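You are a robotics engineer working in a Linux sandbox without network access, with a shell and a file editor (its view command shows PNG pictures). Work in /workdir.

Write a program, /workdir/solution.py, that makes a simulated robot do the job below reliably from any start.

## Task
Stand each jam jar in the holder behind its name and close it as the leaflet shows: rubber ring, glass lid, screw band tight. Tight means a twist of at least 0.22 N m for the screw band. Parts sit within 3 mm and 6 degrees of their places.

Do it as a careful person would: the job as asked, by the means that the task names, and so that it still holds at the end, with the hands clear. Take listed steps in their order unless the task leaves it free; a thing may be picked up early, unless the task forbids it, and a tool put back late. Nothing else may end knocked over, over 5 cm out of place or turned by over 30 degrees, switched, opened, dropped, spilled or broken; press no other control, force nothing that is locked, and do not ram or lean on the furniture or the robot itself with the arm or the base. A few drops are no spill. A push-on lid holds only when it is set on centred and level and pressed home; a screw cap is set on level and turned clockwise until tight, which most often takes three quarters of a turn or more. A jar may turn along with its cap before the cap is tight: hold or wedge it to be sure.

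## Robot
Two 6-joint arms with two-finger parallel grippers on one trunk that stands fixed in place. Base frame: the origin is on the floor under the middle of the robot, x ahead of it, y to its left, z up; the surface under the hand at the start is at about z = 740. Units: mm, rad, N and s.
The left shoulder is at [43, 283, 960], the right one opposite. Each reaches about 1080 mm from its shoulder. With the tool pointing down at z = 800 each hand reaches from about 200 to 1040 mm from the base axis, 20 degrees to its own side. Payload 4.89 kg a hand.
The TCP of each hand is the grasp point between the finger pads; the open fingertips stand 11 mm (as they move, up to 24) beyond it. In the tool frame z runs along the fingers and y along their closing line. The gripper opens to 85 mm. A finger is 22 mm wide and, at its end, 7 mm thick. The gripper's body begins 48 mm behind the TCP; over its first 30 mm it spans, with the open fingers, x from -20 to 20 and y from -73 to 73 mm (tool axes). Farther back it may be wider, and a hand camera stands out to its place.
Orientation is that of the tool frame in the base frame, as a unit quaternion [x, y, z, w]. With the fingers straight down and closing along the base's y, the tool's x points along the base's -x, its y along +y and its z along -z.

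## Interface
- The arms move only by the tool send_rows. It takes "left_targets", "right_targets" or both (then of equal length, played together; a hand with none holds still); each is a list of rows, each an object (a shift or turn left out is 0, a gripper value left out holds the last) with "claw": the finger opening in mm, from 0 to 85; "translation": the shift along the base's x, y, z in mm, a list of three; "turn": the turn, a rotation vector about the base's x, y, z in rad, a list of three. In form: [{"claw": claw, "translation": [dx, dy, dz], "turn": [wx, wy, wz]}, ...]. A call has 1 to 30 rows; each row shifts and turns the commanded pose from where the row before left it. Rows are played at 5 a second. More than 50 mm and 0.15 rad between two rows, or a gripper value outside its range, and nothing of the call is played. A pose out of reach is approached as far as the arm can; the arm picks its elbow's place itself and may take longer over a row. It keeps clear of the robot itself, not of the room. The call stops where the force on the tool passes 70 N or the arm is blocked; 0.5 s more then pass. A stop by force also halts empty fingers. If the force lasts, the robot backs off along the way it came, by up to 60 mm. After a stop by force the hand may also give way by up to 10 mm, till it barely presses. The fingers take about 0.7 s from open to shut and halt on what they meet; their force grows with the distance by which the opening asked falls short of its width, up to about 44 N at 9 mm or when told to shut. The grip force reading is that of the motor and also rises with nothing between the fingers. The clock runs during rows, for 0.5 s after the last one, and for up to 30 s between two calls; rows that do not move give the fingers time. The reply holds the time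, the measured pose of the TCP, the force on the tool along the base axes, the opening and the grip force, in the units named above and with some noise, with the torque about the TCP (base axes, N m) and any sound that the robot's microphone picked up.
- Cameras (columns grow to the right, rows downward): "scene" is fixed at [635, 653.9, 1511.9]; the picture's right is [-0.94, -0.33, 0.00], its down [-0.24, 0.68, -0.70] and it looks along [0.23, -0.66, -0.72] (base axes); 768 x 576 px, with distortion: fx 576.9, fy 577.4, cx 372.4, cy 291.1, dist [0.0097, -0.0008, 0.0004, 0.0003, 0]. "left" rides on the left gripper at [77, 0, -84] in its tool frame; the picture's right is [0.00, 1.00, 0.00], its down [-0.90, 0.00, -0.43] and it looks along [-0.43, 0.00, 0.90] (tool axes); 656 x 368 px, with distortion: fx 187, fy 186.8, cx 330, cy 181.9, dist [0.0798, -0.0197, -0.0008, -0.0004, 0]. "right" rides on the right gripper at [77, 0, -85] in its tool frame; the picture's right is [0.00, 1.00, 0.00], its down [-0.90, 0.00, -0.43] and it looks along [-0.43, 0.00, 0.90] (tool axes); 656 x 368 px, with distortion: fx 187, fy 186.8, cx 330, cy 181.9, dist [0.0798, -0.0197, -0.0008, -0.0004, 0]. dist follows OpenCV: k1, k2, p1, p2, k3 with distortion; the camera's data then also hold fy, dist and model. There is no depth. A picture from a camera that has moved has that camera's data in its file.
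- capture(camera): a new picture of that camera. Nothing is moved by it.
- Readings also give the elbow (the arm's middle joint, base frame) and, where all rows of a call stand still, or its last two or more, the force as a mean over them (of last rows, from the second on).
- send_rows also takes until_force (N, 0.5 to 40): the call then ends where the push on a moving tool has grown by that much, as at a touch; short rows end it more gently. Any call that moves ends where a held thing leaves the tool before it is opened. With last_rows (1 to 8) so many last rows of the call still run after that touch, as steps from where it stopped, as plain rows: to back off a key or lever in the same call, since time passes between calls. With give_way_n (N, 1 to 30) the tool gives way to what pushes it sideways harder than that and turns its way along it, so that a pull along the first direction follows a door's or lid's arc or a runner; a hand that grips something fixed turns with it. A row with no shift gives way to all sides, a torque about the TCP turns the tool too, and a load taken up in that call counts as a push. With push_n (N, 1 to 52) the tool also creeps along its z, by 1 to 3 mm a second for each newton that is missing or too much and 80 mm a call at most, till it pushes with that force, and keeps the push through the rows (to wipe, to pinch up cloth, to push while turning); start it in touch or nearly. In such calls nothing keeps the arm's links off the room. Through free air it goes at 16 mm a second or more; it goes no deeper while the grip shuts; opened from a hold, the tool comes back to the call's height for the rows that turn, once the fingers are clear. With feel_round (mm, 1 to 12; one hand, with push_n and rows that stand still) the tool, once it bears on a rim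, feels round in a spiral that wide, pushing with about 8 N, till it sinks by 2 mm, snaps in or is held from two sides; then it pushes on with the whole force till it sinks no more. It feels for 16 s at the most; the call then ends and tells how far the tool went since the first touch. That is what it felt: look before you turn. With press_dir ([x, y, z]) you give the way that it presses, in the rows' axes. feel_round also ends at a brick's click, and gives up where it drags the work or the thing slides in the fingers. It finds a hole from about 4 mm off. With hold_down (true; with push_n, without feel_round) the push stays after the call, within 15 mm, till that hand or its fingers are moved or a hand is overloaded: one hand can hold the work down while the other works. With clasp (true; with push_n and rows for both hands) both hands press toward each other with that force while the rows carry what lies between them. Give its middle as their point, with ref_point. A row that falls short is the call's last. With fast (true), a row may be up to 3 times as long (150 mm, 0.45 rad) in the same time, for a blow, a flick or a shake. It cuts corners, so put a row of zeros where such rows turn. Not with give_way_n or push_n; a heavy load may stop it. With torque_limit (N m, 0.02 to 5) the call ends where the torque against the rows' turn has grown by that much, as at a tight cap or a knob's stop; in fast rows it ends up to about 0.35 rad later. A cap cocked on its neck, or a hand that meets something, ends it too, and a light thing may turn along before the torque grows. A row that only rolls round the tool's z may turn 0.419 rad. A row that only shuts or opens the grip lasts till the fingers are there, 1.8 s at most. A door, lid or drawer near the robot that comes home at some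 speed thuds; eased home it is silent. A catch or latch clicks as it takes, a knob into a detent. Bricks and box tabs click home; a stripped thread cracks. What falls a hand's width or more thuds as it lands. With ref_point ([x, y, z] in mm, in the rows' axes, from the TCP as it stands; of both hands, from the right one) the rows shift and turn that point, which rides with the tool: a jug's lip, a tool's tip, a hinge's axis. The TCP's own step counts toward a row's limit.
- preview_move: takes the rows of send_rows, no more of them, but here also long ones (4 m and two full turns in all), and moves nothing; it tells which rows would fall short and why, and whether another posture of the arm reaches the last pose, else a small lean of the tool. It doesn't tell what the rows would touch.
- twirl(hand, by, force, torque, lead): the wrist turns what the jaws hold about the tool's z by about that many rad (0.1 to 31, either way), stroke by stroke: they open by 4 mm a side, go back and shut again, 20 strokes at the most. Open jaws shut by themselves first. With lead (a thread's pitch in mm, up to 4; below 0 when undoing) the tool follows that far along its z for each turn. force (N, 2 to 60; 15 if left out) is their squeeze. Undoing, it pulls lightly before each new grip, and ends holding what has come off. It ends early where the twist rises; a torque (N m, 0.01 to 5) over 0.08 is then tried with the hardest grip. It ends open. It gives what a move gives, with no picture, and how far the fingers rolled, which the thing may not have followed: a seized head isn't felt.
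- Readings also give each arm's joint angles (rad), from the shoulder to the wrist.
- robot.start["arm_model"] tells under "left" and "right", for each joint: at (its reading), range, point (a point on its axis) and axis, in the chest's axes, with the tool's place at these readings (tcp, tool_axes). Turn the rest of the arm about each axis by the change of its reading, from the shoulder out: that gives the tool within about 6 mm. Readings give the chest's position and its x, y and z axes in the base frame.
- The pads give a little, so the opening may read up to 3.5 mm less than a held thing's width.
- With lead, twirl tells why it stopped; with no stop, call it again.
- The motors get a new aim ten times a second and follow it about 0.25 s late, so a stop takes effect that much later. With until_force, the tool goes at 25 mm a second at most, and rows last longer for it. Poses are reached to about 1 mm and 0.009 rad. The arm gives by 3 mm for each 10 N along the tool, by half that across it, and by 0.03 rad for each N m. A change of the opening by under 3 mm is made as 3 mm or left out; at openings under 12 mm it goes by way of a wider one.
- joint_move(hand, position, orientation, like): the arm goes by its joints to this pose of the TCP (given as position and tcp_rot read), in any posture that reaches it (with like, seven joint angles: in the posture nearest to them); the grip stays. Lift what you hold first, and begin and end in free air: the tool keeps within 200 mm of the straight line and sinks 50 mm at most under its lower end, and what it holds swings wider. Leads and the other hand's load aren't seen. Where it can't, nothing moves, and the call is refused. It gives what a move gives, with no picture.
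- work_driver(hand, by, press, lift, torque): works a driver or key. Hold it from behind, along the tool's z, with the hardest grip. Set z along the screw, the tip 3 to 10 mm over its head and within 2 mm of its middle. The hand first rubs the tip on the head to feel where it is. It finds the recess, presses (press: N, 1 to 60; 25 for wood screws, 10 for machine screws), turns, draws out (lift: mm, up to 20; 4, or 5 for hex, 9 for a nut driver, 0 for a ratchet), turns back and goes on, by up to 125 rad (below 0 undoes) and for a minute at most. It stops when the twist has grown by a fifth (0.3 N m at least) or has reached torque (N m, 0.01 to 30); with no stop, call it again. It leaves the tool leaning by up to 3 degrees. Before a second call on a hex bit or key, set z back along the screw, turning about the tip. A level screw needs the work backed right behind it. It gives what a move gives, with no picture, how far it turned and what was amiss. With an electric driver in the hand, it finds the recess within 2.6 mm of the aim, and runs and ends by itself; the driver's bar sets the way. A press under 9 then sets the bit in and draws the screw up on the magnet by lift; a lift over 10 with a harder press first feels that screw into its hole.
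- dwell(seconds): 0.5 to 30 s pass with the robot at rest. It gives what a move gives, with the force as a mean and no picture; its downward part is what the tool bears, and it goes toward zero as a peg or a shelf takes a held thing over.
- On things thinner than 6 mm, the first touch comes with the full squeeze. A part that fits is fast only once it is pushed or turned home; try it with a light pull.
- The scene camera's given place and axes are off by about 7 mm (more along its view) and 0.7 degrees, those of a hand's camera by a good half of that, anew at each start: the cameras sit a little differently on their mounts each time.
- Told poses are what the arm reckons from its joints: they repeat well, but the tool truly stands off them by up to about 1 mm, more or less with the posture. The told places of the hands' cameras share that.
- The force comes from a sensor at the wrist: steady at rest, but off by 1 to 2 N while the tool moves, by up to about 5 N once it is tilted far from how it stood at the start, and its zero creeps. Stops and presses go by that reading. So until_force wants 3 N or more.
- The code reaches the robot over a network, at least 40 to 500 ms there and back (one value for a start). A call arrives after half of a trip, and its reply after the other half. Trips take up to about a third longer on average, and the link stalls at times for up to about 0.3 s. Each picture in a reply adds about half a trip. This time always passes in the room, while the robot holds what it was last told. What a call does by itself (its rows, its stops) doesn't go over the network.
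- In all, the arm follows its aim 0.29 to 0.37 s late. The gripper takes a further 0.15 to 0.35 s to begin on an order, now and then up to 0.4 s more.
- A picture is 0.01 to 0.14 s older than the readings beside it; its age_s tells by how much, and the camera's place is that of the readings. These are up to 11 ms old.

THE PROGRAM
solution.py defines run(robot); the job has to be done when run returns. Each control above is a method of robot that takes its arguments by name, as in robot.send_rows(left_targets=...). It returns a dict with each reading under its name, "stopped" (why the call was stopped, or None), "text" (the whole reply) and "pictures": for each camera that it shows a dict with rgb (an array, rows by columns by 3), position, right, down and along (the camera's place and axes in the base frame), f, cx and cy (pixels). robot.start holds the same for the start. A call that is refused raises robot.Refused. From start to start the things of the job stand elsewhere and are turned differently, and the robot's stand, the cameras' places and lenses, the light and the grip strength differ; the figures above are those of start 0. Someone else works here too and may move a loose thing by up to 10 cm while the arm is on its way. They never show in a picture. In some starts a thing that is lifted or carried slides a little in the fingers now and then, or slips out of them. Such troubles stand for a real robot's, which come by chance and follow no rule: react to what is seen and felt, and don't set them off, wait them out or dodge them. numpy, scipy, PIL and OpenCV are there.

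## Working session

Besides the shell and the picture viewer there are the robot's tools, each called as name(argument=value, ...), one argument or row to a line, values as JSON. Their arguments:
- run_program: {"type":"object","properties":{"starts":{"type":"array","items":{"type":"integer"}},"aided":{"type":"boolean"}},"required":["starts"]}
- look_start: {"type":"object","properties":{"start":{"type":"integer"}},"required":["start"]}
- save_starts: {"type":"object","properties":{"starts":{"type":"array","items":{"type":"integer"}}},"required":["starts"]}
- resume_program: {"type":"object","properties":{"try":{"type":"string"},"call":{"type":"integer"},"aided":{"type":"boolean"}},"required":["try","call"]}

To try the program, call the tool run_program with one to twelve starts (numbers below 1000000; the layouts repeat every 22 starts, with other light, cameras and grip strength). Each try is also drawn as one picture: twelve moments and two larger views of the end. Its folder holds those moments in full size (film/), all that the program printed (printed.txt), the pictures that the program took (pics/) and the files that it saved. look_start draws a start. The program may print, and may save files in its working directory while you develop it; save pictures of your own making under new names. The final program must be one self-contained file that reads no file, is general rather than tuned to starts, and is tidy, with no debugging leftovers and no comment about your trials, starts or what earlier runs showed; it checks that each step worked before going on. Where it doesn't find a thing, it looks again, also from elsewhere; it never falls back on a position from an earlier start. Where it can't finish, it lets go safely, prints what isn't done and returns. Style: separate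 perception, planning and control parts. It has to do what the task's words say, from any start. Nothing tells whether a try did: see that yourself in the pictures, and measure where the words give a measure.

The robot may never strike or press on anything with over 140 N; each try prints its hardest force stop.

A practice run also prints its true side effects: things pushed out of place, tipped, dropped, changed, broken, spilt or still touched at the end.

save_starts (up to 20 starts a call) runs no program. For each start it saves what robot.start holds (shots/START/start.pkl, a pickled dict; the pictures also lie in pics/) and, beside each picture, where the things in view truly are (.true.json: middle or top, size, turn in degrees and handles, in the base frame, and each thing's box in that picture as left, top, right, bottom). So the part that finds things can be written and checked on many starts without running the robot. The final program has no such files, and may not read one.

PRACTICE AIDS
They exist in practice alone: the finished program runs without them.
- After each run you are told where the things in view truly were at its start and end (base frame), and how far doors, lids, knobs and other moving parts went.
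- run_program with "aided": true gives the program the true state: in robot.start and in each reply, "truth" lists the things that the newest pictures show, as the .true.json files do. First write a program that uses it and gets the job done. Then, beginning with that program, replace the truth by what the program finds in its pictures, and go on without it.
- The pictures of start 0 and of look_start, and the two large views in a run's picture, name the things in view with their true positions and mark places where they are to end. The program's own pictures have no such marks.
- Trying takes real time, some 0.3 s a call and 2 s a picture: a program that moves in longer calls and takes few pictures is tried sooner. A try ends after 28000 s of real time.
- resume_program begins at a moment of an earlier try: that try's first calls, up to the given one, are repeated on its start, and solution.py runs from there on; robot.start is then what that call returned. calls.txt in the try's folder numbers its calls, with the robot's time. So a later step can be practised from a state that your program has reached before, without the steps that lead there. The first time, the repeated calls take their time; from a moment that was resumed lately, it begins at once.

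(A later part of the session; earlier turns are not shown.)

```bash
cd /workdir && head -330 src/70_job.py
```

```text
class Bench:
    """The holder: where it is, and how it is brought to the work place and back."""

    def __init__(self, arms):
        self.arms = arms
        self.holder = self.home = self.names = None
        self.mats = []
        self.stacks = [[] for _ in POCKETS]
        self.tight = set()

    @property
    def filled(self):
        return [index for index, stack in enumerate(self.stacks) if stack]

    @property
    def jars(self):
        return [Part(JAR, self.holder.pocket(index, JAR.seat)) for index in self.filled]

    def is_loose(self, part):
        """Whether a part can lie where it was seen: beside the holder, or on it between the jars."""
        inside = box_distance(turned(part.position - self.holder.point(0, 0), -self.holder.yaw), HOLDER_SIZE)
        if part.position[2] < HOLDER_TOP:
            return inside > 10
        return inside < 0 and all(distance(part.position, jar.position) > 40 for jar in self.jars)

    def confirm(self, index, count):
        """Take note that a pocket was seen to hold so many parts; a missing one is a setback."""
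        stack = self.stacks[index]
        if count < len(stack):
            missing = stack[count]
            del stack[count:]
            self.tight.discard(index)
            raise Setback(f"the {missing.name} for {self.names[index]} is no longer in its place")

    def use(self, side):
        """This arm, once the other one is out of its way."""
        for arm in self.arms.values():
            if arm.side != side:
                arm.park()
        return self.arms[side]

    def locate(self, arm):
        """Look for the holder from above, first where it was last seen."""
        stations = [(800, 40), (700, 0), (700, 150), (800, 170), (660, -120)]
        stations = [(x, y * arm.sign) for x, y in stations]
        if self.holder:
            stations.insert(0, (self.holder.x + 45, self.holder.y))
        rotation = hand_rotation(0, arm.hold.lean if arm.hold else 0)
        for x, y in stations:
            arm.go(reachable(arm.side, [x, y, 935], rotation), rotation, None if arm.hold else FULLY_OPEN)
            view = arm.look()
            holder = find_holder(view, self.filled)
            if holder:
                self.holder = holder if arm.mount is None else refine_holder(view, holder, self.filled)[0]
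                self.home = self.home or self.holder
                return view
        raise Setback("the holder was not found")

    def survey_mats(self):
        """Look down into the gap on either side of the holder's place."""
        self.mats = []
        for side in ("left", "right"):
            arm = self.use(side)
            arm.go(reachable(side, [880, self.home.y + arm.sign * 170, 950], hand_rotation()),
                   hand_rotation(), FULLY_OPEN)
            mat = find_mat(arm.look(), arm.sign)
            if mat is not None:
                self.mats.append(mat)

    def draw(self):
        """Draw the holder to the work place by the wall between its front pockets."""
        self.locate(self.use("left"))
        for _ in range(2):
            if abs(self.holder.x - WORK_X) < 30 and abs(self.holder.y) < 80:
                return
            if not self.mats:
                self.survey_mats()
            arm = self.use("left" if self.holder.y > 30 else "right")
            self.locate(arm)
            wall = self.holder.point(-31, 0, MAT_TOP + 2)
            lean = least_lean(arm.side, [wall + up(25), wall + up(100)], self.holder.yaw)
            if lean is None:
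                raise Setback("the holder is out of reach")
            rotation = hand_rotation(self.holder.yaw, lean)
            grasp = wall + up(tip_drop(32, lean)) - turned([20 * math.sin(lean), 0, 0], self.holder.yaw)
            arm.go(grasp + up(35), rotation, 58)
            if arm.feel(grasp, 10) and arm.position[2] > grasp[2] + 5:
                raise Setback("the fingers missed the holder's pockets")
            arm.grip(0)
            if arm.opening > 25:
                for x, y, _ in plan_draw(self.holder, self.mats):
                    if arm.feel(grasp + [x - self.holder.x, y - self.holder.y, 0], 35, 10):
                        break
                self.holder = Holder(*(arm.position - grasp)[:2] + [self.holder.x, self.holder.y], self.holder.yaw)
            arm.grip(58)
            self.locate(arm)
        raise Setback("the holder did not come to the work place")

    def calibrate(self, side):
        """Find how this hand's camera sits on its mount, and read the holder's names."""
        arm, views = self.use(side), []
        self.locate(arm)
        for degrees, aside, height in ((0, 50, 850), (0, -50, 850), (0, 0, 905), (75, 0, 850), (130, 0, 850),
                                       (-80, 0, 850)):
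            rotation = hand_rotation(self.holder.yaw + arm.sign * math.radians(degrees))
            station = self.holder.point(0, 0, height) + turned([50, aside, 0], yaw_of(rotation))
            arm.move(reachable(side, station, rotation), rotation, FULLY_OPEN)
            views.append(arm.look())
        mount, holder, share = calibrate(views, [refine_holder(view, self.holder, (), True)[0] for view in views])
        if share < 0.6:
            raise Setback(f"the {side} camera's pictures of the holder do not agree")
        arm.mount, self.holder, self.names = mount, holder, read_names(views[2], holder)

    def push(self, arm, face, end):
        """Push the holder with the open fingertips to a pose (x, y, yaw), along its axis turned by face."""
        def hand(pose, gap):
            back = (HOLDER_SIZE[1 if face else 0] + FINGER_WIDTH) / 2 + gap
            middle = np.r_[pose[:2], MAT_TOP + 3 + fingertip(FULLY_OPEN)]
            return middle - turned([back, 0, 0], pose[2] + face), hand_rotation(pose[2] + face)

        start = np.array([self.holder.x, self.holder.y, self.holder.yaw])
        end = start + (end - start) / math.ceil(distance(start, end) / 140)
        position, rotation = hand(start, 10)
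        arm.go(np.r_[position[:2], CLEAR + 15], rotation, FULLY_OPEN)
        if arm.feel(position, 8):
            raise Setback("the fingers met something beside the holder")
        arm.move(*hand(start, 3), step=10.0)
        if not arm.travel(*hand(end, 0), step=10.0, until_force=35):
            self.holder = Holder(*end)
        arm.travel(arm.aim - turned([16, 0, 0], arm.yaw), step=10.0)

    def sweep(self, arm):
        """Run the shut fingers through the gaps between the jars, to push off what has fallen there."""
        self.locate(arm)
        for start, end, turn in (((-103, 0), (105, 0), math.pi / 2), ((10, -98), (10, 100), 0.0)):
            start, end = (self.holder.point(*point, HOLDER_TOP + 2 + fingertip(0)) for point in (start, end))
            arm.go(np.r_[start[:2], CLEAR + 27], hand_rotation(self.holder.yaw + arm.sign * turn), 0)
            if not arm.feel(start):
                arm.feel(end, 6)
            arm.rise()

    def give_back(self):
        """Push the holder back to where it stood."""
        self.survey_mats()
        arm = self.use("left" if self.home.y > 30 else "right")
        for _ in range(6):
            self.locate(arm)
            if (distance(self.holder.point(0, 0), self.home.point(0, 0)) < 32
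                    and abs(self.holder.yaw - self.home.yaw) < 0.25):
                return
            self.push(arm, *plan_return(self.holder, self.home, self.mats))
        raise Setback("the holder did not go back to its place")


class Job:
    """The steps of the leaflet."""

    def __init__(self, robot):
        self.arms = {side: Arm(robot, side) for side in SIDES}
        self.bench = Bench(self.arms)
        self.origin = None      # the grasp by which the held part was taken
        self.tried = []         # the parts that were reached for

    # ---- taking parts

    def search(self, arm, kind):
        """The loose parts of this kind, and all else that may be in the fingers' way."""
        for x, y in ((900, 270), (760, 270), (760, 60), (880, 440), (700, -120)):
            arm.go(reachable(arm.side, [x, arm.sign * y, 950], hand_rotation()), hand_rotation(), FULLY_OPEN)
            view = arm.look()
            parts = [part for part in find_parts(view, kind, kind.rests) if self.bench.is_loose(part)]
            if parts:
                return parts, self.bench.jars + (find_parts(view, BAND, BAND.rests[:1]) if kind is LID else [])
        if kind is not JAR:
            self.bench.sweep(arm)
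        raise Setback(f"no {kind.name} was found")

    def choose(self, arm, kind):
        """The part of this kind that is easiest to take, measured from close by, and a grasp for it."""
        parts, others = self.search(arm, kind)

        def grasps_for(part):
            return plan_grasps(arm.side, part, [other for other in parts + others
                                                if distance(other.position, part.position) > 20])

        def misses(part):
            return sum(other.kind is kind and distance(part.position, other.position) < 20
                       for other in self.tried)

        part = max(parts, key=lambda part: max([grasp.merit for grasp in grasps_for(part)], default=-99)
                   + 20 * part.share - 8 * misses(part))
        earlier = misses(part)
        self.tried.append(part)
        station = part.position + up(kind.height + 53)
        if any(distance(station, jar.position) < 130 for jar in self.bench.jars):
            station[2] = max(station[2], CLEAR + arm.overhang)
        arm.go(reachable(arm.side, station, hand_rotation()), hand_rotation())
        part = measure_closely(arm.look(), part)
        grasps = grasps_for(part) if part else []
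        if not grasps:
            raise Setback(f"a {kind.name} cannot be taken where it was seen")
        return part, grasps[earlier % len(grasps)]

    def fetch(self, arm, kind):
        """Pick up a part of this kind."""
        part, grasp = self.choose(arm, kind)
        rotation, lightly = hand_rotation(grasp.yaw, grasp.lean), grasp.width == RING.width and kind is RING
        over = np.r_[grasp.position[:2], part.position[2] + kind.height + 8 + tip_drop(grasp.width)]
        arm.move(np.r_[over[:2], max(arm.aim[2] - 15, over[2])], rotation, grasp.opening)
        if arm.aim[2] > over[2] + 15 and arm.feel(over, 7):
            raise Setback(f"the fingers met something above a {kind.name}")
        arm.settle(over, rotation, 0.6)
        if arm.feel(grasp.position, 7) and arm.position[2] > grasp.position[2] + 2:
            raise Setback(f"the fingers met something beside a {kind.name}")
        if lightly:
            arm.pinch_lightly(grasp.width)
        else:
            arm.grip(max(grasp.width - 8, 0))
        if abs(arm.opening - grasp.width) > 3.5:
            raise Setback(f"the fingers did not close on a {kind.name}")
        offset = turned(part.position - arm.position, -grasp.yaw)
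        offset[1] *= grasp.width < kind.width
        arm.hold, self.origin = Hold(kind, offset, grasp.lean, grasp.width), grasp
        arm.move(arm.aim + up(24), step=4.0 if lightly else 12.0)
        arm.check_hold()
        if lightly and arm.hold.offset[2] < offset[2] - 1.8:
            raise Setback(f"a {kind.name} slid in the fingers")

    def put_back(self, arm):
        """Set down what is held where it was taken from."""
        held = arm.still_holds()
        if held or arm.hold.kind is RING:
            arm.go(self.origin.position + up(15), hand_rotation(self.origin.yaw, self.origin.lean))
        if held:
            arm.feel(self.origin.position, 4, 2)
        arm.release(arm.hold.width)

    # ---- setting parts in their places

    def look_into(self, arm, index, turn=0.0):
        """A picture from straight above a pocket and the middle of its jar, wherever the holder now is."""
        bench, stack = self.bench, self.bench.stacks[index]
        for _ in range(3):
            rotation = hand_rotation(bench.holder.yaw + turn, arm.hold.lean if arm.hold else 0)
            station = (bench.holder.pocket(index, CLEAR + arm.overhang)
                       + turned([CAMERA_OFFSET, 0, 0], yaw_of(rotation)))
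            arm.go(reachable(arm.side, station, rotation), rotation)
            view, middle = arm.look(), bench.holder.pocket(index)[:2]
            if arm.hold:
                arm.check_hold(view)
            if not stack:
                holder, share = refine_holder(view, bench.holder, bench.filled)
                if share > 0.5 and distance(holder.pocket(index), middle) < 4:
                    bench.holder = holder
                    return view, holder.pocket(index)[:2]
            elif top := find_top(view, middle, stack[-1], bench.names[index]):
                bench.confirm(index, KINDS.index(top.kind) + 1)
                return view, top.position[:2]
            elif pocket_is_empty(view, bench.holder, index):
                bench.confirm(index, 0)
            bench.locate(arm)
        raise Setback("the place for a part was not seen")

    def lower(self, arm, force, slack, search):
        """Lower the held part to its seat, feeling round for the way in if it stops short."""
        kind = arm.hold.kind
        floor = kind.seat - arm.hold.offset[2] - 4
        arm.sink(force, floor)
        if arm.underside[2] > kind.seat + slack:
            arm.press(force + 4, 2, feel_round=search)
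            arm.sink(force, floor)
        if abs(arm.underside[2] - kind.seat) > 2.4:
            raise Setback(f"a {kind.name} did not go down to its seat")

    def leave(self, arm, index):
        """Let go of the held part, which now belongs to this pocket."""
        self.bench.stacks[index].append(arm.hold.kind)
        arm.release(arm.hold.width)

    def stand_jar(self, arm, _):
        """Stand the held jar behind its name, its label to the front."""
        arm.rise()
        view = arm.look()
        arm.check_hold(view)
        flavour, label_ahead = read_jar(view, arm.hold)
        index, turn = self.bench.names.index(flavour), 0 if label_ahead else arm.sign * math.pi / 2
        if self.bench.stacks[index]:
            raise Setback(f"a second jar looks like {flavour}")
        _, middle = self.look_into(arm, index, turn)
        arm.hover(np.r_[middle, HOLDER_TOP + 3], self.bench.holder.yaw + turn)
        self.lower(arm, 5, 2.4, 3)
        self.leave(arm, index)
        self.look_into(arm, index)

    def lay_ring(self, arm, index):
        """Lay the held ring round the jar's mouth."""
        _, middle = self.look_into(arm, index)
        tips = -fingertip(arm.opening) - arm.hold.offset[2]
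        arm.hover(np.r_[middle, RING.seat + max(5, 3 - tips)], arm.yaw)
        arm.sink(4, RING.seat - 2 + fingertip(arm.opening))
        if abs(arm.position[2] - fingertip(arm.opening) - RING.seat) > 4:
            raise Setback("the fingers did not meet the jar's rim")
        self.leave(arm, index)
        for _ in range(3):
            view, middle = self.look_into(arm, index)
            ring = measure(view, RING, measure(view, RING, np.r_[middle, RING.seat], 12).position, 2)
            off = turned(ring.position - [*middle, RING.seat], -self.bench.holder.yaw)
            if np.linalg.norm(off) < 0.7:
                break
            self.centre_ring(arm, middle, off)

    def centre_ring(self, arm, middle, off):
        """Shut the fingers on the jar's neck, which lines up a ring that sticks out by this much."""
        rotation = hand_rotation(self.bench.holder.yaw + wrap(math.atan2(off[1], off[0]) + math.pi / 2, math.pi))
        position = np.r_[middle, RING.seat - 4 + fingertip(RING.width)]
        arm.move(np.r_[middle, arm.aim[2]], rotation, min(RING.width + 12 + 2 * np.linalg.norm(off), 78))
        arm.settle(position + up(14), rotation, 0.6)
        if not arm.feel(position):
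            arm.grip(RING.width - 3)
            arm.release(RING.width)

    def lay_lid(self, arm, index):
        """Set the held lid with its plug into the jar's mouth."""
        _, middle = self.look_into(arm, index)
        arm.hover(np.r_[middle, LID.seat + 8], arm.yaw)
        self.lower(arm, 4, 1.0, 2.5)
        self.leave(arm, index)
        self.look_into(arm, index)

    def start_band(self, arm, index):
```

```bash
cd /workdir && tail -n +331 src/70_job.py; cat devhook.py
```

```text
        """Set the held band over the lid and turn it onto its thread."""
        _, middle = self.look_into(arm, index)
        arm.hover(np.r_[middle, LID.seat + LID.height + 3], STROKE)
        floor = BAND.seat - arm.hold.offset[2]
        arm.sink(4, floor)
        if arm.underside[2] > BAND.seat + 7:
            arm.press(8, 2, feel_round=2)
            arm.sink(4, floor)
        if not BAND.seat + 2 < arm.underside[2] < BAND.seat + 13:
            raise Setback("a band did not go over its lid")
        if arm.screw(-2 * STROKE, 4, TWIST) or arm.underside[2] > BAND.seat + 6.5:
            arm.screw(STROKE + 0.3 - arm.yaw, 1, 2 * TWIST)
            raise Setback("a band did not take its thread")
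        self.leave(arm, index)

    def tighten(self, index):
        """Turn a band stroke by stroke until it resists with the full twist, twice over."""
        arm = self.bench.use(BAND.side)
        _, middle = self.look_into(arm, index)
        position, rotation = np.r_[middle, BAND.seat + 7 + fingertip(BAND.width)], hand_rotation(STROKE)
        arm.move(np.r_[middle, arm.aim[2]], rotation, BAND.width + 11)
        arm.settle(np.r_[middle, CLEAR + fingertip(arm.opening) - 5], rotation, 0.6)
        if arm.feel(position):
            raise Setback("the fingers met something beside a band")
        for _ in range(5):
            arm.grip(BAND.width - 9)
            tight = arm.screw(-2 * STROKE, 4, TWIST) and arm.screw(-0.3, 4, TWIST)
            arm.release(BAND.width)
            if tight:
                self.bench.tight.add(index)
                return
            arm.settle(position, rotation, 0.6)
        raise Setback("a band did not get tight")

    # ---- the order of work

    def attempt(self, step, *arguments, tries=TRIES):
        """Do a step, trying again after a setback; tells whether it is done."""
        for _ in range(tries):
            try:
                step(*arguments)
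                return True
            except Setback as setback:
                print(f"Setback: {setback}.")
                self.free_hands()
        return False

    def free_hands(self):
        """Set down what is held and draw back."""
        for arm in self.arms.values():
            try:
                if arm.hold:
                    self.put_back(arm)
                elif arm.position[2] < CLEAR:
                    arm.grip(arm.opening + 11 if arm.squeeze > 2 else arm.opening)
                arm.rise()
            except Setback as setback:
                print(f"Setback: {setback}.")

    def add(self, kind, index):
        arm = self.bench.use(kind.side)
        if not arm.hold:
            self.fetch(arm, kind)
        {JAR: self.stand_jar, RING: self.lay_ring, LID: self.lay_lid, BAND: self.start_band}[kind](arm, index)

    def fill(self):
        """Add the parts in the leaflet's order: first all jars, then all rings, lids and bands."""
        setbacks = Counter()
        while True:
            due = [(len(stack), index) for index, stack in enumerate(self.bench.stacks)
                   if index not in self.bench.tight and setbacks[len(stack), index] < TRIES]
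            if not due:
                return
            level, index = max(due) if max(due)[0] == len(KINDS) else min(due)
            step = (self.add, KINDS[level], index) if level < len(KINDS) else (self.tighten, index)
            setbacks[level, index] += not self.attempt(*step, tries=1)

    def run(self):
        bench = self.bench
        if self.attempt(bench.draw) and all(self.attempt(bench.calibrate, side) for side in ("right", "left")):
            self.fill()
        returned = bench.home is None or self.attempt(bench.give_back)
        for arm in self.arms.values():
            self.attempt(arm.park)
        undone = [f"{name}: no {kind.name}" for name, stack in zip(bench.names or FLAVOURS, bench.stacks)
                  for kind in KINDS if kind not in stack]
        undone += [f"{bench.names[index]}: band not tight" for index, stack in enumerate(bench.stacks)
                   if BAND in stack and index not in bench.tight]
        undone += [] if returned else ["the holder is not back in its place"]
        print("Not done: " + "; ".join(undone) if undone else "All four jars stand closed behind their names.")


def run(robot):
    Job(robot).run()

# ---- development logging
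import pickle as _pk, contextlib as _cl, traceback as _tb
np.set_printoptions(precision=2,suppress=True,linewidth=220)
_N=[0];_LOG=[None]
def log(*a):
    if _LOG[0] is None: _LOG[0]=open('log.txt','w')
    print(*a,file=_LOG[0],flush=True)
class _Proxy:
    def __init__(s,r): s._r=r;s.start=r.start;s.Refused=r.Refused;s.state=r.start;s.truth=r.start.get('truth')
    def __getattr__(s,name):
        f=getattr(s._r,name)
        def call(**kw):
            import sys
            rep=f(**kw);_N[0]+=1
            if rep.get('truth'): s.truth=rep['truth']
            fr=sys._getframe(1);st=[]
            while fr and len(st)<5: st.append(fr.f_code.co_name);fr=fr.f_back
            st=[x for x in st if x not in('play','travel','<lambda>','_inner','attempt')][:3]
            if name=='capture':
                r=dict(rep);r['state']={k:v for k,v in s.state.items() if k not in('pictures','truth','text','arm_model')}
                me=sys._getframe(1).f_locals.get('self');r['mount']=getattr(me,'mount',None);r['by']=st
                _pk.dump(r,open(f'p{_N[0]}.pkl','wb'));log(f'#{_N[0]} pic',kw['camera'],'<'.join(st))
            elif 't' in rep:
                s.state=rep;h=kw.get('hand') or ('left' if 'left_targets' in kw else 'right' if 'right_targets' in kw else getattr(sys._getframe(1).f_locals.get('self'),'side','left'))
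                e=Rotation.from_quat(rep[h+'_tcp_rot'])*Rotation.from_quat([0,1,0,0]).inv()
                txt=' '.join(x for x in rep['text'].split('\n') if not x.startswith(('stops so far','left_','right_','chest','t:','left joints','right joints')))
                log(f'#{_N[0]} t{rep["t"]}',h[0],'<'.join(st),rep[h+'_position'],np.round(e.as_euler('ZYX',degrees=True),1).tolist(),'F',rep[h+'_wrist_force'],'Mz',rep[h+'_moment'][2],'w',rep[h+'_grip_width'],rep[h+'_finger_force'],txt.replace('the force on the tool changed by as much as was asked; the commanded pose now lies on the row\'s line, as far along as the tool got','TOUCH'))
            return rep
        return call
_inner=run
def run(robot):
    try: _inner(_Proxy(robot))
    except Exception:
        log(_tb.format_exc());raise
_ROB=[None]
_KEY={'jar':'jam jar','rubber ring':'ring','glass lid':'lid','screw band':'band'}
_MID={'jar':31,'rubber ring':2,'glass lid':1,'screw band':10}
def _true(kind,pos):
    T=[t for t in (_ROB[0].truth or []) if _KEY[kind.name] in t['name']]
    if not T: return ''
    t=min(T,key=lambda t:np.linalg.norm(np.array(t['centre'])-up(_MID[kind.name])-pos))
    return f"| true-est {np.array(t['centre'])-up(_MID[kind.name])-pos} tilt {t['tilt']} yaw {t['yaw']} {t['name'][:5]}"
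def _th(h):
    T=[t for t in (_ROB[0].truth or []) if 'holder' in t['name']]
    return f"H({h.x:.1f},{h.y:.1f},{math.degrees(h.yaw):.1f})"+(f" true {T[0]['centre'][:2]} {T[0]['yaw']+90}" if T else '') if h else 'None'
def _spy(name,fmt,callers=None):
    f=globals()[name]
    def g(*a,**k):
        import sys
        r=f(*a,**k)
        if callers is None or sys._getframe(1).f_code.co_name in callers: log('  =',name,fmt(r,*a))
        return r
    globals()[name]=g
_pf=lambda p,*a: f"{p.kind.name} {p.position} sh {p.share:.2f} yaw {math.degrees(p.yaw):.0f} {_true(p.kind,p.position)}" if p else 'None'
_spy('measure_closely',_pf);_spy('find_top',_pf);_spy('pocket_is_empty',lambda r,*a:str(r));_spy('measure',_pf,('lay_ring',))
_spy('measure_hold',lambda r,v,h:f"{h.kind.name} off {r.offset} d {r.offset-h.offset} lean {math.degrees(r.lean):.1f} dl {math.degrees(r.lean-h.lean):.1f} {_true(h.kind,v.tool.position+turned(r.offset,yaw_of(v.tool.rotation)))}" if r else 'None')
_spy('find_holder',lambda r,*a:_th(r));_spy('refine_holder',lambda r,*a:f"{_th(r[0])} sh {r[1]:.2f}",('look_into','locate'))
_spy('calibrate',lambda r,*a:f"{np.degrees(r[0][:3])} {r[0][3:]} {_th(r[1])} sh {r[2]:.2f}")
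_spy('find_parts',lambda r,v,k,*a:k.name+' '+' '.join(f"{p.position.round()}{p.share:.2f}" for p in r))
for _n in('read_jar','read_names','find_mat','plan_draw','plan_return'): _spy(_n,lambda r,*a:str(r))
_print=print
def print(*a,**k):
    if 'file' not in k: log('!!',*a)
    _print(*a,**k)
def run(robot):
    _ROB[0]=_Proxy(robot)
    try: _inner(_ROB[0])
    except Exception:
        log(_tb.format_exc());raise
```

```bash
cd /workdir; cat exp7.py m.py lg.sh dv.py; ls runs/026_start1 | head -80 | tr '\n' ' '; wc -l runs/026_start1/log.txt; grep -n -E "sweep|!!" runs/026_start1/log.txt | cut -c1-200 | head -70
```

```text
def run(robot):
    J=Job(robot);b=J.bench;L=J.arms['left'];L.mount=ML;J.arms['right'].mount=MR
    b.holder=Holder(699.4,-4.6,0.);b.names=['gooseberry','plum','apricot','strawberry'];b.stacks=[[JAR] for _ in range(4)]
    J.attempt(J.add,RING,0);J.attempt(J.add,RING,1)
    for p in ([669.,0.,812],[712.,-40.,812]):
        J.attempt(J.fetch,L,RING);L.go(np.array(p)+up(28),hand_rotation());L.release(42);L.go(np.array([800,0,900.]),hand_rotation());L.look()
        log('= rings',[(t['centre'],t['tilt']) for t in robot.truth if 'ring' in t['name']])
    b.sweep(L);L.go(np.array([760,30,950.]),hand_rotation(),85);L.look()
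    log('= rings',[(t['centre'],t['tilt']) for t in robot.truth if 'ring' in t['name']])
    J.attempt(J.add,RING,2,tries=3);J.attempt(J.add,RING,3,tries=3)
ML=np.array([-0.005545140055272602, -0.0007630630650495351, -0.004177226270320764, 1.0550059594109118, -32.969824434808366, -114.56227305743519]);MR=np.array([-0.0010548995222084364, 0.0032801635468411388, -0.0012244440987146572, 2.959038359881153, -28.611950437599013, -113.4829511038204])
#!/bin/bash
# lg.sh dir pattern-to-drop
d=${1:-$(ls -d /workdir/runs/* | tail -1)}
grep -v "${2:- pic \| move<}" $d/log.txt | sed "s/np.float64//g; s/'name': //g; s/'size'[^]]*], //g; s/'foot_top_z'[^]]*]//g; s/\(\.[0-9][0-9]\)[0-9]*/\1/g; s/array//g; s/<run//g; s/<<module>//; s/  */ /g" | cut -c1-${W:-330}
import pickle,glob,sys,time
for f in sorted(glob.glob('/workdir/src/*.py')): exec(compile(open(f).read(),f,'exec'))
np.set_printoptions(precision=2,suppress=True,linewidth=200)
SETS=('006_start13','007_start2','007_start5','007_start8','007_start17')
def load(d,n,mount=None):
    r=pickle.load(open(f'/workdir/runs/{d}/{n}.pkl','rb'));h=list(r['pictures'])[0];s=r['state']
    v=View(r['pictures'][h],Tool(s[h+'_position'],Rotation.from_quat(s[h+'_tcp_rot']),s[h+'_grip_width']) if h!='scene' else None,mount);v.truth=r.get('truth');v.r=r;v.h=h
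    return v
def tr(v,n): return [t for t in v.truth if n in t['name']]
def draw(v,outl,k=3,box=None):
    im=cv2.resize(v.rgb.astype('u1'),None,fx=k,fy=k,interpolation=cv2.INTER_CUBIC)
    uv=(v.project(outl.points)+.5)*k-.5
    for p,s in zip(uv,v.sees(outl.points)): cv2.circle(im,(int(round(p[0])),int(round(p[1]))),1 if k>3 else 0,(0,0,255) if s else (255,0,255),-1)
    if box: c=np.clip(uv.mean(0).astype(int),box//2,np.array(im.shape[1::-1])-box//2);im=im[c[1]-box//2:c[1]+box//2,c[0]-box//2:c[0]+box//2]
    return im[::-1,::-1]
def sheet(ims,n,name='v/a.png'):
    ims=list(ims)
    while len(ims)%n: ims.append(0*ims[0])
    cv2.imwrite('/workdir/'+name,np.vstack([np.hstack(ims[i:i+n]) for i in range(0,len(ims),n)])[...,::-1].astype('u1'))
def P(d,n):
    r=pickle.load(open(f'/workdir/runs/{d}/p{n}.pkl','rb'));return load(d,f'p{n}',r['mount'])
def crop(v,p,half=45,size=380):
    u=np.clip(v.project(np.array(p,float)).astype(int),half,np.array(v.rgb.shape[1::-1])-half)
    return cv2.resize(v.rgb[u[1]-half:u[1]+half,u[0]-half:u[0]+half][::-1,::-1],(size,size),interpolation=cv2.INTER_CUBIC).clip(0,255)
calls.txt film film.png log.txt p100.pkl p103.pkl p109.pkl p116.pkl p118.pkl p128.pkl p130.pkl p132.pkl p134.pkl p136.pkl p138.pkl p140.pkl p150.pkl p152.pkl p154.pkl p156.pkl p158.pkl p160.pkl p170.pkl p172.pkl p174.pkl p180.pkl p182.pkl p184.pkl p186.pkl p188.pkl p190.pkl p196.pkl p198.pkl p2.pkl p200.pkl p21.pkl p210.pkl p213.pkl p223.pkl p231.pkl p24.pkl p38.pkl p40.pkl p43.pkl p5.pkl p55.pkl p58.pkl p68.pkl p76.pkl p78.pkl p81.pkl p91.pkl p98.pkl pics printed.txt solution.py 301 runs/026_start1/log.txt
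145:#118 pic left look<locate<sweep
148:#119 t528.6 l move<go<sweep [596.7, -4.3, 864.3] [90.2, -0.1, -0.1] F [0.1, -0.4, 1.2] Mz 0.03 w 0.0 24.0 
149:#120 t532.7 l feel<sweep<run [597.0, -4.6, 795.3] [90.2, -0.1, -0.1] F [0.0, -0.3, 1.8] Mz 0.02 w 0.0 23.6 
150:#121 t537.4 l feel<sweep<run [682.0, -5.1, 795.3] [90.2, -0.2, -0.2] F [-0.2, -0.4, 1.3] Mz 0.01 w 0.0 24.0 stopped in row 20 (left hand): TOUCH
151:#122 t539.3 l move<rise<sweep [681.4, -5.0, 864.5] [90.2, -0.1, -0.2] F [-0.3, -0.1, 1.2] Mz 0.01 w 0.0 23.7 
152:#123 t543.0 l move<go<sweep [709.3, -103.0, 863.8] [-0.3, 0.3, 0.2] F [-0.3, -0.1, 1.4] Mz 0.01 w 0.0 24.2 
153:#124 t547.1 l feel<sweep<run [709.3, -103.2, 797.0] [-0.2, 0.3, 0.2] F [-0.6, -0.4, 1.6] Mz 0.01 w 0.0 24.0 
154:#125 t553.1 l feel<sweep<run [709.7, 14.1, 797.5] [-0.2, 0.3, 0.1] F [-0.1, -0.9, 1.1] Mz 0.0 w 0.0 24.2 stopped in row 26 (left hand): TOUCH
155:#126 t555.0 l move<rise<sweep [709.3, 13.8, 864.1] [-0.2, 0.3, 0.2] F [-0.4, -0.6, 1.4] Mz 0.01 w 0.0 23.8 
175:#140 pic left look<locate<sweep
178:#141 t584.2 l move<go<sweep [597.4, -5.4, 864.0] [89.8, -0.1, -0.1] F [-0.5, -0.4, 1.5] Mz 0.02 w 0.0 23.9 
179:#142 t588.3 l feel<sweep<search [597.5, -5.4, 796.8] [89.8, -0.1, -0.1] F [-0.3, -0.5, 1.7] Mz 0.02 w 0.0 24.8 
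180:#143 t593.3 l feel<sweep<search [685.6, -5.6, 797.4] [89.8, -0.1, 0.1] F [0.0, 0.0, 1.5] Mz 0.02 w 0.0 24.1 stopped in row 21 (left hand): TOUCH
181:#144 t595.2 l move<rise<sweep [685.6, -4.9, 863.4] [89.8, -0.1, 0.1] F [-0.3, -0.3, 0.8] Mz 0.02 w 0.0 23.6 
182:#145 t598.9 l move<go<sweep [709.7, -102.8, 863.5] [0.1, 0.0, 0.0] F [-0.6, 0.5, 1.2] Mz 0.02 w 0.0 24.2 
183:#146 t603.0 l feel<sweep<search [709.6, -102.8, 795.6] [0.2, 0.0, 0.0] F [-0.1, -0.3, 1.7] Mz 0.02 w 0.0 23.7 
184:#147 t607.7 l feel<sweep<search [709.4, -14.7, 800.6] [0.2, -0.1, -0.2] F [-3.1, -1.2, 10.2] Mz 0.07 w 0.0 24.0 stopped in row 20 (left hand): TOUCH
185:#148 t610.1 l move<rise<sweep [709.3, -18.2, 862.6] [0.1, -0.2, -0.2] F [-0.3, -0.2, 0.6] Mz 0.0 w 0.0 0.1 
186:!! Setback: no rubber ring was found.
203:#160 pic left look<locate<sweep
206:#161 t637.3 l move<go<sweep [597.3, -5.3, 863.8] [90.3, -0.1, -0.2] F [0.3, -0.3, 1.5] Mz 0.02 w 0.0 19.5 
207:#162 t641.4 l feel<sweep<search [597.6, -4.8, 797.0] [90.2, -0.1, -0.2] F [-0.5, -0.3, 1.6] Mz 0.01 w 0.0 19.8 
208:#163 t646.5 l feel<sweep<search [690.1, -5.2, 797.4] [90.2, -0.1, -0.2] F [-0.3, -0.1, 2.6] Mz 0.02 w 0.0 18.5 stopped in row 22 (left hand): TOUCH
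209:#164 t648.4 l move<rise<sweep [690.8, -4.8, 863.4] [90.2, -0.1, -0.2] F [-0.7, 0.2, 0.6] Mz 0.0 w 0.0 19.2 
210:#165 t652.0 l move<go<sweep [709.5, -101.9, 863.3] [0.0, 0.2, 0.3] F [-0.7, 0.1, 1.2] Mz 0.01 w 0.0 19.0 
211:#166 t656.1 l feel<sweep<search [709.4, -101.8, 795.8] [0.1, 0.1, 0.3] F [-0.5, -0.2, 1.6] Mz 0.02 w 0.0 19.2 
212:#167 t660.9 l feel<sweep<search [709.3, -19.0, 797.3] [0.1, 0.0, 0.0] F [-0.1, 0.5, 3.8] Mz 0.02 w 0.0 19.7 stopped in row 20 (left hand): TOUCH
213:#168 t662.7 l move<rise<sweep [709.0, -19.4, 863.1] [0.0, 0.0, 0.0] F [-0.3, -0.1, 0.8] Mz 0.01 w 0.0 19.1 
214:!! Setback: no rubber ring was found.
226:!! Setback: the fingers met something above a rubber ring.
238:!! Setback: a rubber ring cannot be taken where it was seen.
250:!! Setback: the fingers met something above a rubber ring.
```

```bash
cd /workdir && sed -n '128,301p' runs/026_start1/log.txt | grep -v "move<go<search\|move<rise" | cut -c1-210
```

```text
  = measure_closely rubber ring [847.74 311.45 760.  ] sh 0.99 yaw 0 | true-est [-0.74  0.55  0.  ] tilt 0 yaw -86.0 rubbe
#104 t501.0 l move<fetch [847.9, 312.0, 801.2] [-0.2, 0.1, 0.3] F [-0.6, -0.4, 1.6] Mz 0.01 w 56.0 0.0 
#105 t502.3 l move<settle<fetch [847.2, 311.2, 794.2] [0.2, -0.2, -0.1] F [-0.2, -0.3, 1.4] Mz 0.01 w 56.0 0.1 
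#106 t504.4 l feel<fetch [847.8, 311.7, 777.3] [0.2, -0.1, -0.1] F [-0.5, -0.3, 1.6] Mz 0.02 w 56.0 0.0 
#107 t506.0 l grip<pinch_lightly<fetch [847.8, 311.8, 777.3] [0.2, -0.1, -0.1] F [-0.6, -0.1, 1.5] Mz 0.03 w 42.0 0.8 
#108 t508.5 l move<fetch [847.7, 311.8, 801.8] [0.2, -0.1, -0.1] F [-0.6, -0.1, 0.1] Mz 0.01 w 42.0 0.1 
#109 pic left look<still_holds<check_hold
  = measure_hold rubber ring off [ -0.1   -0.19 -17.45] d [-0.04 -0.19 -0.15] lean 0.0 dl 0.0 | true-est [-0.6   0.39 -0.35] tilt 0 yaw -86.0 rubbe
#111 t514.9 l move<go<run [712.3, -39.8, 862.2] [-0.3, 0.2, -0.1] F [-0.3, 0.2, 1.2] Mz 0.01 w 42.0 0.0 
#112 t516.5 l move<go<run [712.5, -39.6, 839.9] [-0.3, 0.2, -0.1] F [-0.4, 0.0, 1.6] Mz 0.02 w 42.0 0.6 
#113 t518.2 l grip<release<run [712.5, -39.6, 839.9] [-0.3, 0.2, -0.1] F [-0.4, 0.0, 1.8] Mz 0.02 w 53.2 0.1 
#115 t521.4 l move<go<run [800.3, 0.2, 899.8] [0.2, -0.1, 0.2] F [-0.6, -0.4, 0.7] Mz 0.01 w 53.2 0.1 
#116 pic left look<run<run
= rings [([669.0, -45.0, 814.0], 0), ([712.0, -39.0, 804.0], 30), ([668.0, 3.0, 788.0], 58), ([669.0, 37.0, 814.0], 0)]
#117 t523.5 l move<go<locate [745.1, -4.5, 934.8] [0.2, -0.2, 0.2] F [0.2, -0.2, 0.7] Mz 0.02 w 85.1 0.1 
#118 pic left look<locate<sweep
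  = find_holder H(699.7,-4.9,-0.1) true [699.0, -4.0] 0.0
  = refine_holder H(699.8,-4.9,-0.0) true [699.0, -4.0] 0.0 sh 0.97
#119 t528.6 l move<go<sweep [596.7, -4.3, 864.3] [90.2, -0.1, -0.1] F [0.1, -0.4, 1.2] Mz 0.03 w 0.0 24.0 
#120 t532.7 l feel<sweep<run [597.0, -4.6, 795.3] [90.2, -0.1, -0.1] F [0.0, -0.3, 1.8] Mz 0.02 w 0.0 23.6 
#121 t537.4 l feel<sweep<run [682.0, -5.1, 795.3] [90.2, -0.2, -0.2] F [-0.2, -0.4, 1.3] Mz 0.01 w 0.0 24.0 stopped in row 20 (left hand): TOUCH
#123 t543.0 l move<go<sweep [709.3, -103.0, 863.8] [-0.3, 0.3, 0.2] F [-0.3, -0.1, 1.4] Mz 0.01 w 0.0 24.2 
#124 t547.1 l feel<sweep<run [709.3, -103.2, 797.0] [-0.2, 0.3, 0.2] F [-0.6, -0.4, 1.6] Mz 0.01 w 0.0 24.0 
#125 t553.1 l feel<sweep<run [709.7, 14.1, 797.5] [-0.2, 0.3, 0.1] F [-0.1, -0.9, 1.1] Mz 0.0 w 0.0 24.2 stopped in row 26 (left hand): TOUCH
#127 t556.9 l move<go<run [759.7, 30.0, 949.7] [-0.3, 0.1, 0.1] F [-0.9, -0.7, 1.3] Mz 0.01 w 85.1 0.0 
#128 pic left look<run<run
= rings [([669.0, -45.0, 814.0], 0), ([710.0, 8.0, 776.0], 0), ([709.0, 7.0, 772.0], 0), ([669.0, 37.0, 814.0], 0)]
#130 pic left look<search<choose
  = find_parts rubber ring 
#132 pic left look<search<choose
  = find_parts rubber ring 
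#134 pic left look<search<choose
  = find_parts rubber ring 
#136 pic left look<search<choose
  = find_parts rubber ring 
#138 pic left look<search<choose
  = find_parts rubber ring [712.   8. 760.]0.70
#139 t579.3 l move<go<locate [744.8, -4.5, 934.5] [0.0, 0.0, 0.2] F [-0.8, -0.3, 1.3] Mz 0.01 w 85.1 0.0 
#140 pic left look<locate<sweep
  = find_holder H(699.5,-4.6,0.0) true [699.0, -4.0] 0.0
  = refine_holder H(699.6,-4.6,0.0) true [699.0, -4.0] 0.0 sh 0.91
#141 t584.2 l move<go<sweep [597.4, -5.4, 864.0] [89.8, -0.1, -0.1] F [-0.5, -0.4, 1.5] Mz 0.02 w 0.0 23.9 
#142 t588.3 l feel<sweep<search [597.5, -5.4, 796.8] [89.8, -0.1, -0.1] F [-0.3, -0.5, 1.7] Mz 0.02 w 0.0 24.8 
#143 t593.3 l feel<sweep<search [685.6, -5.6, 797.4] [89.8, -0.1, 0.1] F [0.0, 0.0, 1.5] Mz 0.02 w 0.0 24.1 stopped in row 21 (left hand): TOUCH
#145 t598.9 l move<go<sweep [709.7, -102.8, 863.5] [0.1, 0.0, 0.0] F [-0.6, 0.5, 1.2] Mz 0.02 w 0.0 24.2 
#146 t603.0 l feel<sweep<search [709.6, -102.8, 795.6] [0.2, 0.0, 0.0] F [-0.1, -0.3, 1.7] Mz 0.02 w 0.0 23.7 
#147 t607.7 l feel<sweep<search [709.4, -14.7, 800.6] [0.2, -0.1, -0.2] F [-3.1, -1.2, 10.2] Mz 0.07 w 0.0 24.0 stopped in row 20 (left hand): TOUCH
!! Setback: no rubber ring was found.
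#150 pic left look<search<choose
  = find_parts rubber ring 
#152 pic left look<search<choose
  = find_parts rubber ring 
#154 pic left look<search<choose
  = find_parts rubber ring 
#156 pic left look<search<choose
  = find_parts rubber ring 
#158 pic left look<search<choose
  = find_parts rubber ring 
#159 t632.4 l move<go<locate [745.4, -4.8, 934.6] [0.0, 0.1, 0.0] F [-0.1, -0.4, 0.8] Mz 0.01 w 85.1 0.1 
#160 pic left look<locate<sweep
  = find_holder H(699.8,-4.7,0.1) true [699.0, -4.0] 0.0
  = refine_holder H(699.8,-4.7,0.1) true [699.0, -4.0] 0.0 sh 0.91
#161 t637.3 l move<go<sweep [597.3, -5.3, 863.8] [90.3, -0.1, -0.2] F [0.3, -0.3, 1.5] Mz 0.02 w 0.0 19.5 
#162 t641.4 l feel<sweep<search [597.6, -4.8, 797.0] [90.2, -0.1, -0.2] F [-0.5, -0.3, 1.6] Mz 0.01 w 0.0 19.8 
#163 t646.5 l feel<sweep<search [690.1, -5.2, 797.4] [90.2, -0.1, -0.2] F [-0.3, -0.1, 2.6] Mz 0.02 w 0.0 18.5 stopped in row 22 (left hand): TOUCH
#165 t652.0 l move<go<sweep [709.5, -101.9, 863.3] [0.0, 0.2, 0.3] F [-0.7, 0.1, 1.2] Mz 0.01 w 0.0 19.0 
#166 t656.1 l feel<sweep<search [709.4, -101.8, 795.8] [0.1, 0.1, 0.3] F [-0.5, -0.2, 1.6] Mz 0.02 w 0.0 19.2 
#167 t660.9 l feel<sweep<search [709.3, -19.0, 797.3] [0.1, 0.0, 0.0] F [-0.1, 0.5, 3.8] Mz 0.02 w 0.0 19.7 stopped in row 20 (left hand): TOUCH
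!! Setback: no rubber ring was found.
#170 pic left look<search<choose
  = find_parts rubber ring 
#172 pic left look<search<choose
  = find_parts rubber ring [710.   5. 770.]0.81
#173 t672.5 l move<go<choose [709.0, 4.1, 849.8] [-0.0, -0.1, 0.1] F [-0.4, 0.2, 1.4] Mz 0.02 w 85.1 0.1 
#174 pic left look<choose<fetch
  = measure_closely rubber ring [717.46   6.19 752.  ] sh 0.64 yaw 0 | true-est [-10.46  -2.19  18.  ] tilt 0 yaw -79.0 rubbe
#175 t675.2 l move<fetch<add [713.9, -10.0, 835.4] [-14.8, 0.3, -0.2] F [-0.6, 0.3, 1.6] Mz 0.03 w 23.6 0.1 
#176 t678.0 l feel<fetch<add [713.8, -9.9, 801.1] [-14.8, 0.3, -0.2] F [-0.9, -0.1, 2.5] Mz 0.02 w 23.6 0.1 stopped in row 10 (left hand): TOUCH
!! Setback: the fingers met something above a rubber ring.
#177 t679.2 l grip<free_hands<run [713.8, -9.9, 801.1] [-14.8, 0.3, -0.2] F [-0.6, -0.1, 1.9] Mz 0.01 w 23.6 0.2 
#180 pic left look<search<choose
  = find_parts rubber ring 
#182 pic left look<search<choose
  = find_parts rubber ring [710.   4. 770.]0.79
#183 t691.0 l move<go<choose [709.2, 3.7, 850.4] [-0.0, -0.2, 0.1] F [-0.8, 0.4, 1.1] Mz 0.02 w 85.1 0.0 
#184 pic left look<choose<fetch
  = measure_closely None
!! Setback: a rubber ring cannot be taken where it was seen.
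#186 pic left look<search<choose
  = find_parts rubber ring 
#188 pic left look<search<choose
  = find_parts rubber ring [710.   4. 770.]0.80
#189 t701.3 l move<go<choose [709.1, 3.2, 850.3] [-0.1, 0.2, -0.1] F [-0.5, 0.4, 1.3] Mz 0.02 w 85.1 0.2 
#190 pic left look<choose<fetch
  = measure_closely rubber ring [717.41   5.8  752.  ] sh 0.66 yaw 0 | true-est [-10.41  -1.8   18.  ] tilt 0 yaw -78.0 rubbe
#191 t705.1 l move<fetch<add [701.9, 1.5, 834.5] [-75.0, -0.2, -0.0] F [-0.6, 0.3, 1.8] Mz 0.03 w 24.3 0.1 
#192 t708.0 l feel<fetch<add [702.3, 1.9, 800.5] [-75.0, -0.2, -0.0] F [-0.9, 0.4, 3.2] Mz 0.01 w 24.3 0.1 stopped in row 11 (left hand): TOUCH
!! Setback: the fingers met something above a rubber ring.
#193 t709.2 l grip<free_hands<run [701.2, 1.5, 800.5] [-75.0, -0.2, -0.0] F [-0.8, 0.3, 1.7] Mz 0.01 w 24.3 0.1 
#196 pic left look<search<choose
  = find_parts rubber ring 
#198 pic left look<search<choose
  = find_parts rubber ring [710.   4. 770.]0.80
#199 t721.4 l move<go<choose [709.9, 3.6, 850.3] [0.3, -0.0, 0.3] F [-0.5, 0.2, 1.5] Mz 0.02 w 85.1 0.1 
#200 pic left look<choose<fetch
  = measure_closely rubber ring [711.62   6.72 770.  ] sh 0.74 yaw 0 | true-est [-1.62  1.28  4.  ] tilt 0 yaw -38.0 rubbe
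#201 t723.6 l move<fetch<add [707.0, -8.9, 835.2] [-14.9, -0.2, -0.1] F [-0.4, 0.3, 1.9] Mz 0.01 w 23.9 0.0 
#202 t726.0 l feel<fetch<add [706.8, -8.8, 805.9] [-14.8, -0.2, -0.1] F [-0.5, -0.1, 2.0] Mz 0.04 w 23.9 0.1 
#203 t727.3 l move<settle<fetch [707.0, -8.7, 806.0] [-15.3, 0.5, -0.1] F [-0.4, 0.0, 1.8] Mz 0.03 w 23.9 0.1 
#204 t728.6 l move<settle<fetch [707.4, -9.8, 806.0] [-14.8, 0.1, 0.2] F [-0.7, -0.1, 1.7] Mz 0.03 w 23.9 0.2 
#205 t729.9 l move<settle<fetch [707.4, -9.8, 805.9] [-15.3, -0.4, -0.1] F [-0.6, 0.0, 1.6] Mz 0.03 w 23.9 0.0 
#206 t731.1 l move<settle<fetch [707.5, -8.6, 807.1] [-14.8, 0.1, 0.2] F [-0.7, -0.1, 1.3] Mz 0.01 w 23.9 0.1 
#207 t733.0 l feel<fetch<add [707.6, -8.5, 795.1] [-14.8, 0.1, 0.2] F [-0.2, 0.0, 2.5] Mz 0.05 w 23.9 0.1 
#208 t735.1 l grip<fetch<add [706.0, -9.4, 795.4] [-14.7, 0.3, -0.0] F [-5.0, -1.3, 3.4] Mz 0.11 w 8.4 29.6 
#209 t736.8 l move<fetch<add [707.1, -8.9, 819.0] [-14.8, 0.3, 0.2] F [-1.2, -0.3, 0.7] Mz 0.02 w 8.4 29.8 
#210 pic left look<still_holds<check_hold
  = measure_hold rubber ring off [ -0.03  16.72 -20.63] d [-1.29 -0.31  4.77] lean 0.0 dl 0.0 | true-est [ 0.66  0.73 -1.37] tilt 1 yaw -47.0 rubbe
#212 t741.3 l move<go<look_into [826.9, 36.3, 864.9] [0.0, -0.3, -0.3] F [-0.5, -0.1, 1.7] Mz 0.02 w 8.4 29.4 
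#213 pic left look<look_into<lay_ring
  = measure_hold rubber ring off [  0.75  16.83 -22.01] d [ 0.79  0.11 -1.38] lean 0.0 dl 0.0 | true-est [-0.65  0.87  0.11] tilt 0 yaw -32.0 rubbe
  = find_top jar [748.62  36.5  752.  ] sh 0.89 yaw 0 | true-est [0.38 0.5  0.  ] tilt 0 yaw -90.0 straw
#214 t743.6 l move<hover<lay_ring [747.7, 20.1, 864.5] [0.0, 0.0, 0.1] F [0.1, -0.2, 1.3] Mz 0.02 w 8.4 29.4 
#215 t745.5 l move<settle<hover [748.0, 20.1, 838.8] [0.0, 0.0, 0.1] F [-0.9, -0.2, 2.1] Mz 0.03 w 8.4 30.0 
#216 t746.8 l move<settle<hover [748.0, 20.0, 840.2] [0.0, 0.0, 0.1] F [-0.6, -0.3, 1.6] Mz 0.02 w 8.4 29.8 
#217 t748.1 l move<settle<hover [748.0, 19.7, 839.2] [0.0, 0.0, 0.1] F [-0.6, -0.1, 1.8] Mz 0.04 w 8.4 29.9 
#218 t750.2 l press<sink<lay_ring [748.1, 19.9, 838.6] [0.0, 0.0, 0.2] F [-1.4, 0.6, 5.8] Mz 0.03 w 8.4 29.3 
#219 t752.3 l press<sink<lay_ring [748.1, 19.9, 838.6] [0.0, 0.0, 0.2] F [-1.6, 0.3, 6.1] Mz 0.04 w 8.4 29.7 
#220 t754.4 l grip<release<leave [748.1, 19.9, 838.7] [0.0, 0.0, 0.1] F [-0.6, -0.1, 2.1] Mz 0.04 w 18.4 0.2 
#222 t757.7 l move<go<look_into [826.4, 36.2, 862.7] [0.0, -0.2, -0.2] F [-0.9, -0.2, 1.8] Mz 0.02 w 18.4 0.0 
#223 pic left look<look_into<lay_ring
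  = find_top rubber ring [748.77  36.83 752.  ] sh 0.87 yaw 0 | true-est [-39.77 -30.83  18.  ] tilt 0 yaw -88.0 rubbe
  = measure rubber ring [748.31  36.3  812.  ] sh 0.79 yaw 0 | true-est [-0.31  0.7   0.  ] tilt 0 yaw -33.0 rubbe
  = measure rubber ring [748.31  36.3  812.  ] sh 0.77 yaw 0 | true-est [-0.31  0.7   0.  ] tilt 0 yaw -33.0 rubbe
#224 t760.7 l move<centre_ring<lay_ring [748.8, 37.2, 862.4] [-41.1, -0.1, 0.0] F [-0.3, 0.0, 1.4] Mz 0.01 w 56.4 0.1 
#225 t762.3 l move<settle<centre_ring [748.7, 37.0, 843.1] [-41.5, -0.1, 0.0] F [-0.5, -0.3, 2.0] Mz 0.02 w 56.4 0.1 
#226 t764.2 l feel<centre_ring<lay_ring [748.5, 37.0, 829.4] [-41.5, -0.1, 0.0] F [-0.6, -0.1, 1.5] Mz 0.02 w 56.4 0.0 
#227 t765.9 l grip<centre_ring<lay_ring [748.4, 36.8, 829.6] [-41.5, -0.1, 0.0] F [-0.9, -0.3, 1.7] Mz 0.03 w 41.6 6.9 
#228 t767.6 l grip<release<centre_ring [748.4, 36.8, 829.6] [-41.5, -0.1, 0.0] F [-0.4, -0.2, 1.5] Mz 0.03 w 53.2 0.1 
#230 t771.7 l move<go<look_into [826.5, 35.8, 860.4] [-0.1, 0.5, -0.2] F [-0.7, 0.1, 1.7] Mz 0.02 w 53.2 0.1 
#231 pic left look<look_into<lay_ring
  = find_top rubber ring [749.    37.01 752.  ] sh 0.83 yaw 0 | true-est [-40.   -31.01  18.  ] tilt 0 yaw -88.0 rubbe
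  = measure rubber ring [748.73  36.98 812.  ] sh 0.81 yaw 0 | true-est [0.27 0.02 0.  ] tilt 0 yaw -32.0 rubbe
  = measure rubber ring [748.73  36.98 812.  ] sh 0.81 yaw 0 | true-est [0.27 0.02 0.  ] tilt 0 yaw -32.0 rubbe
```

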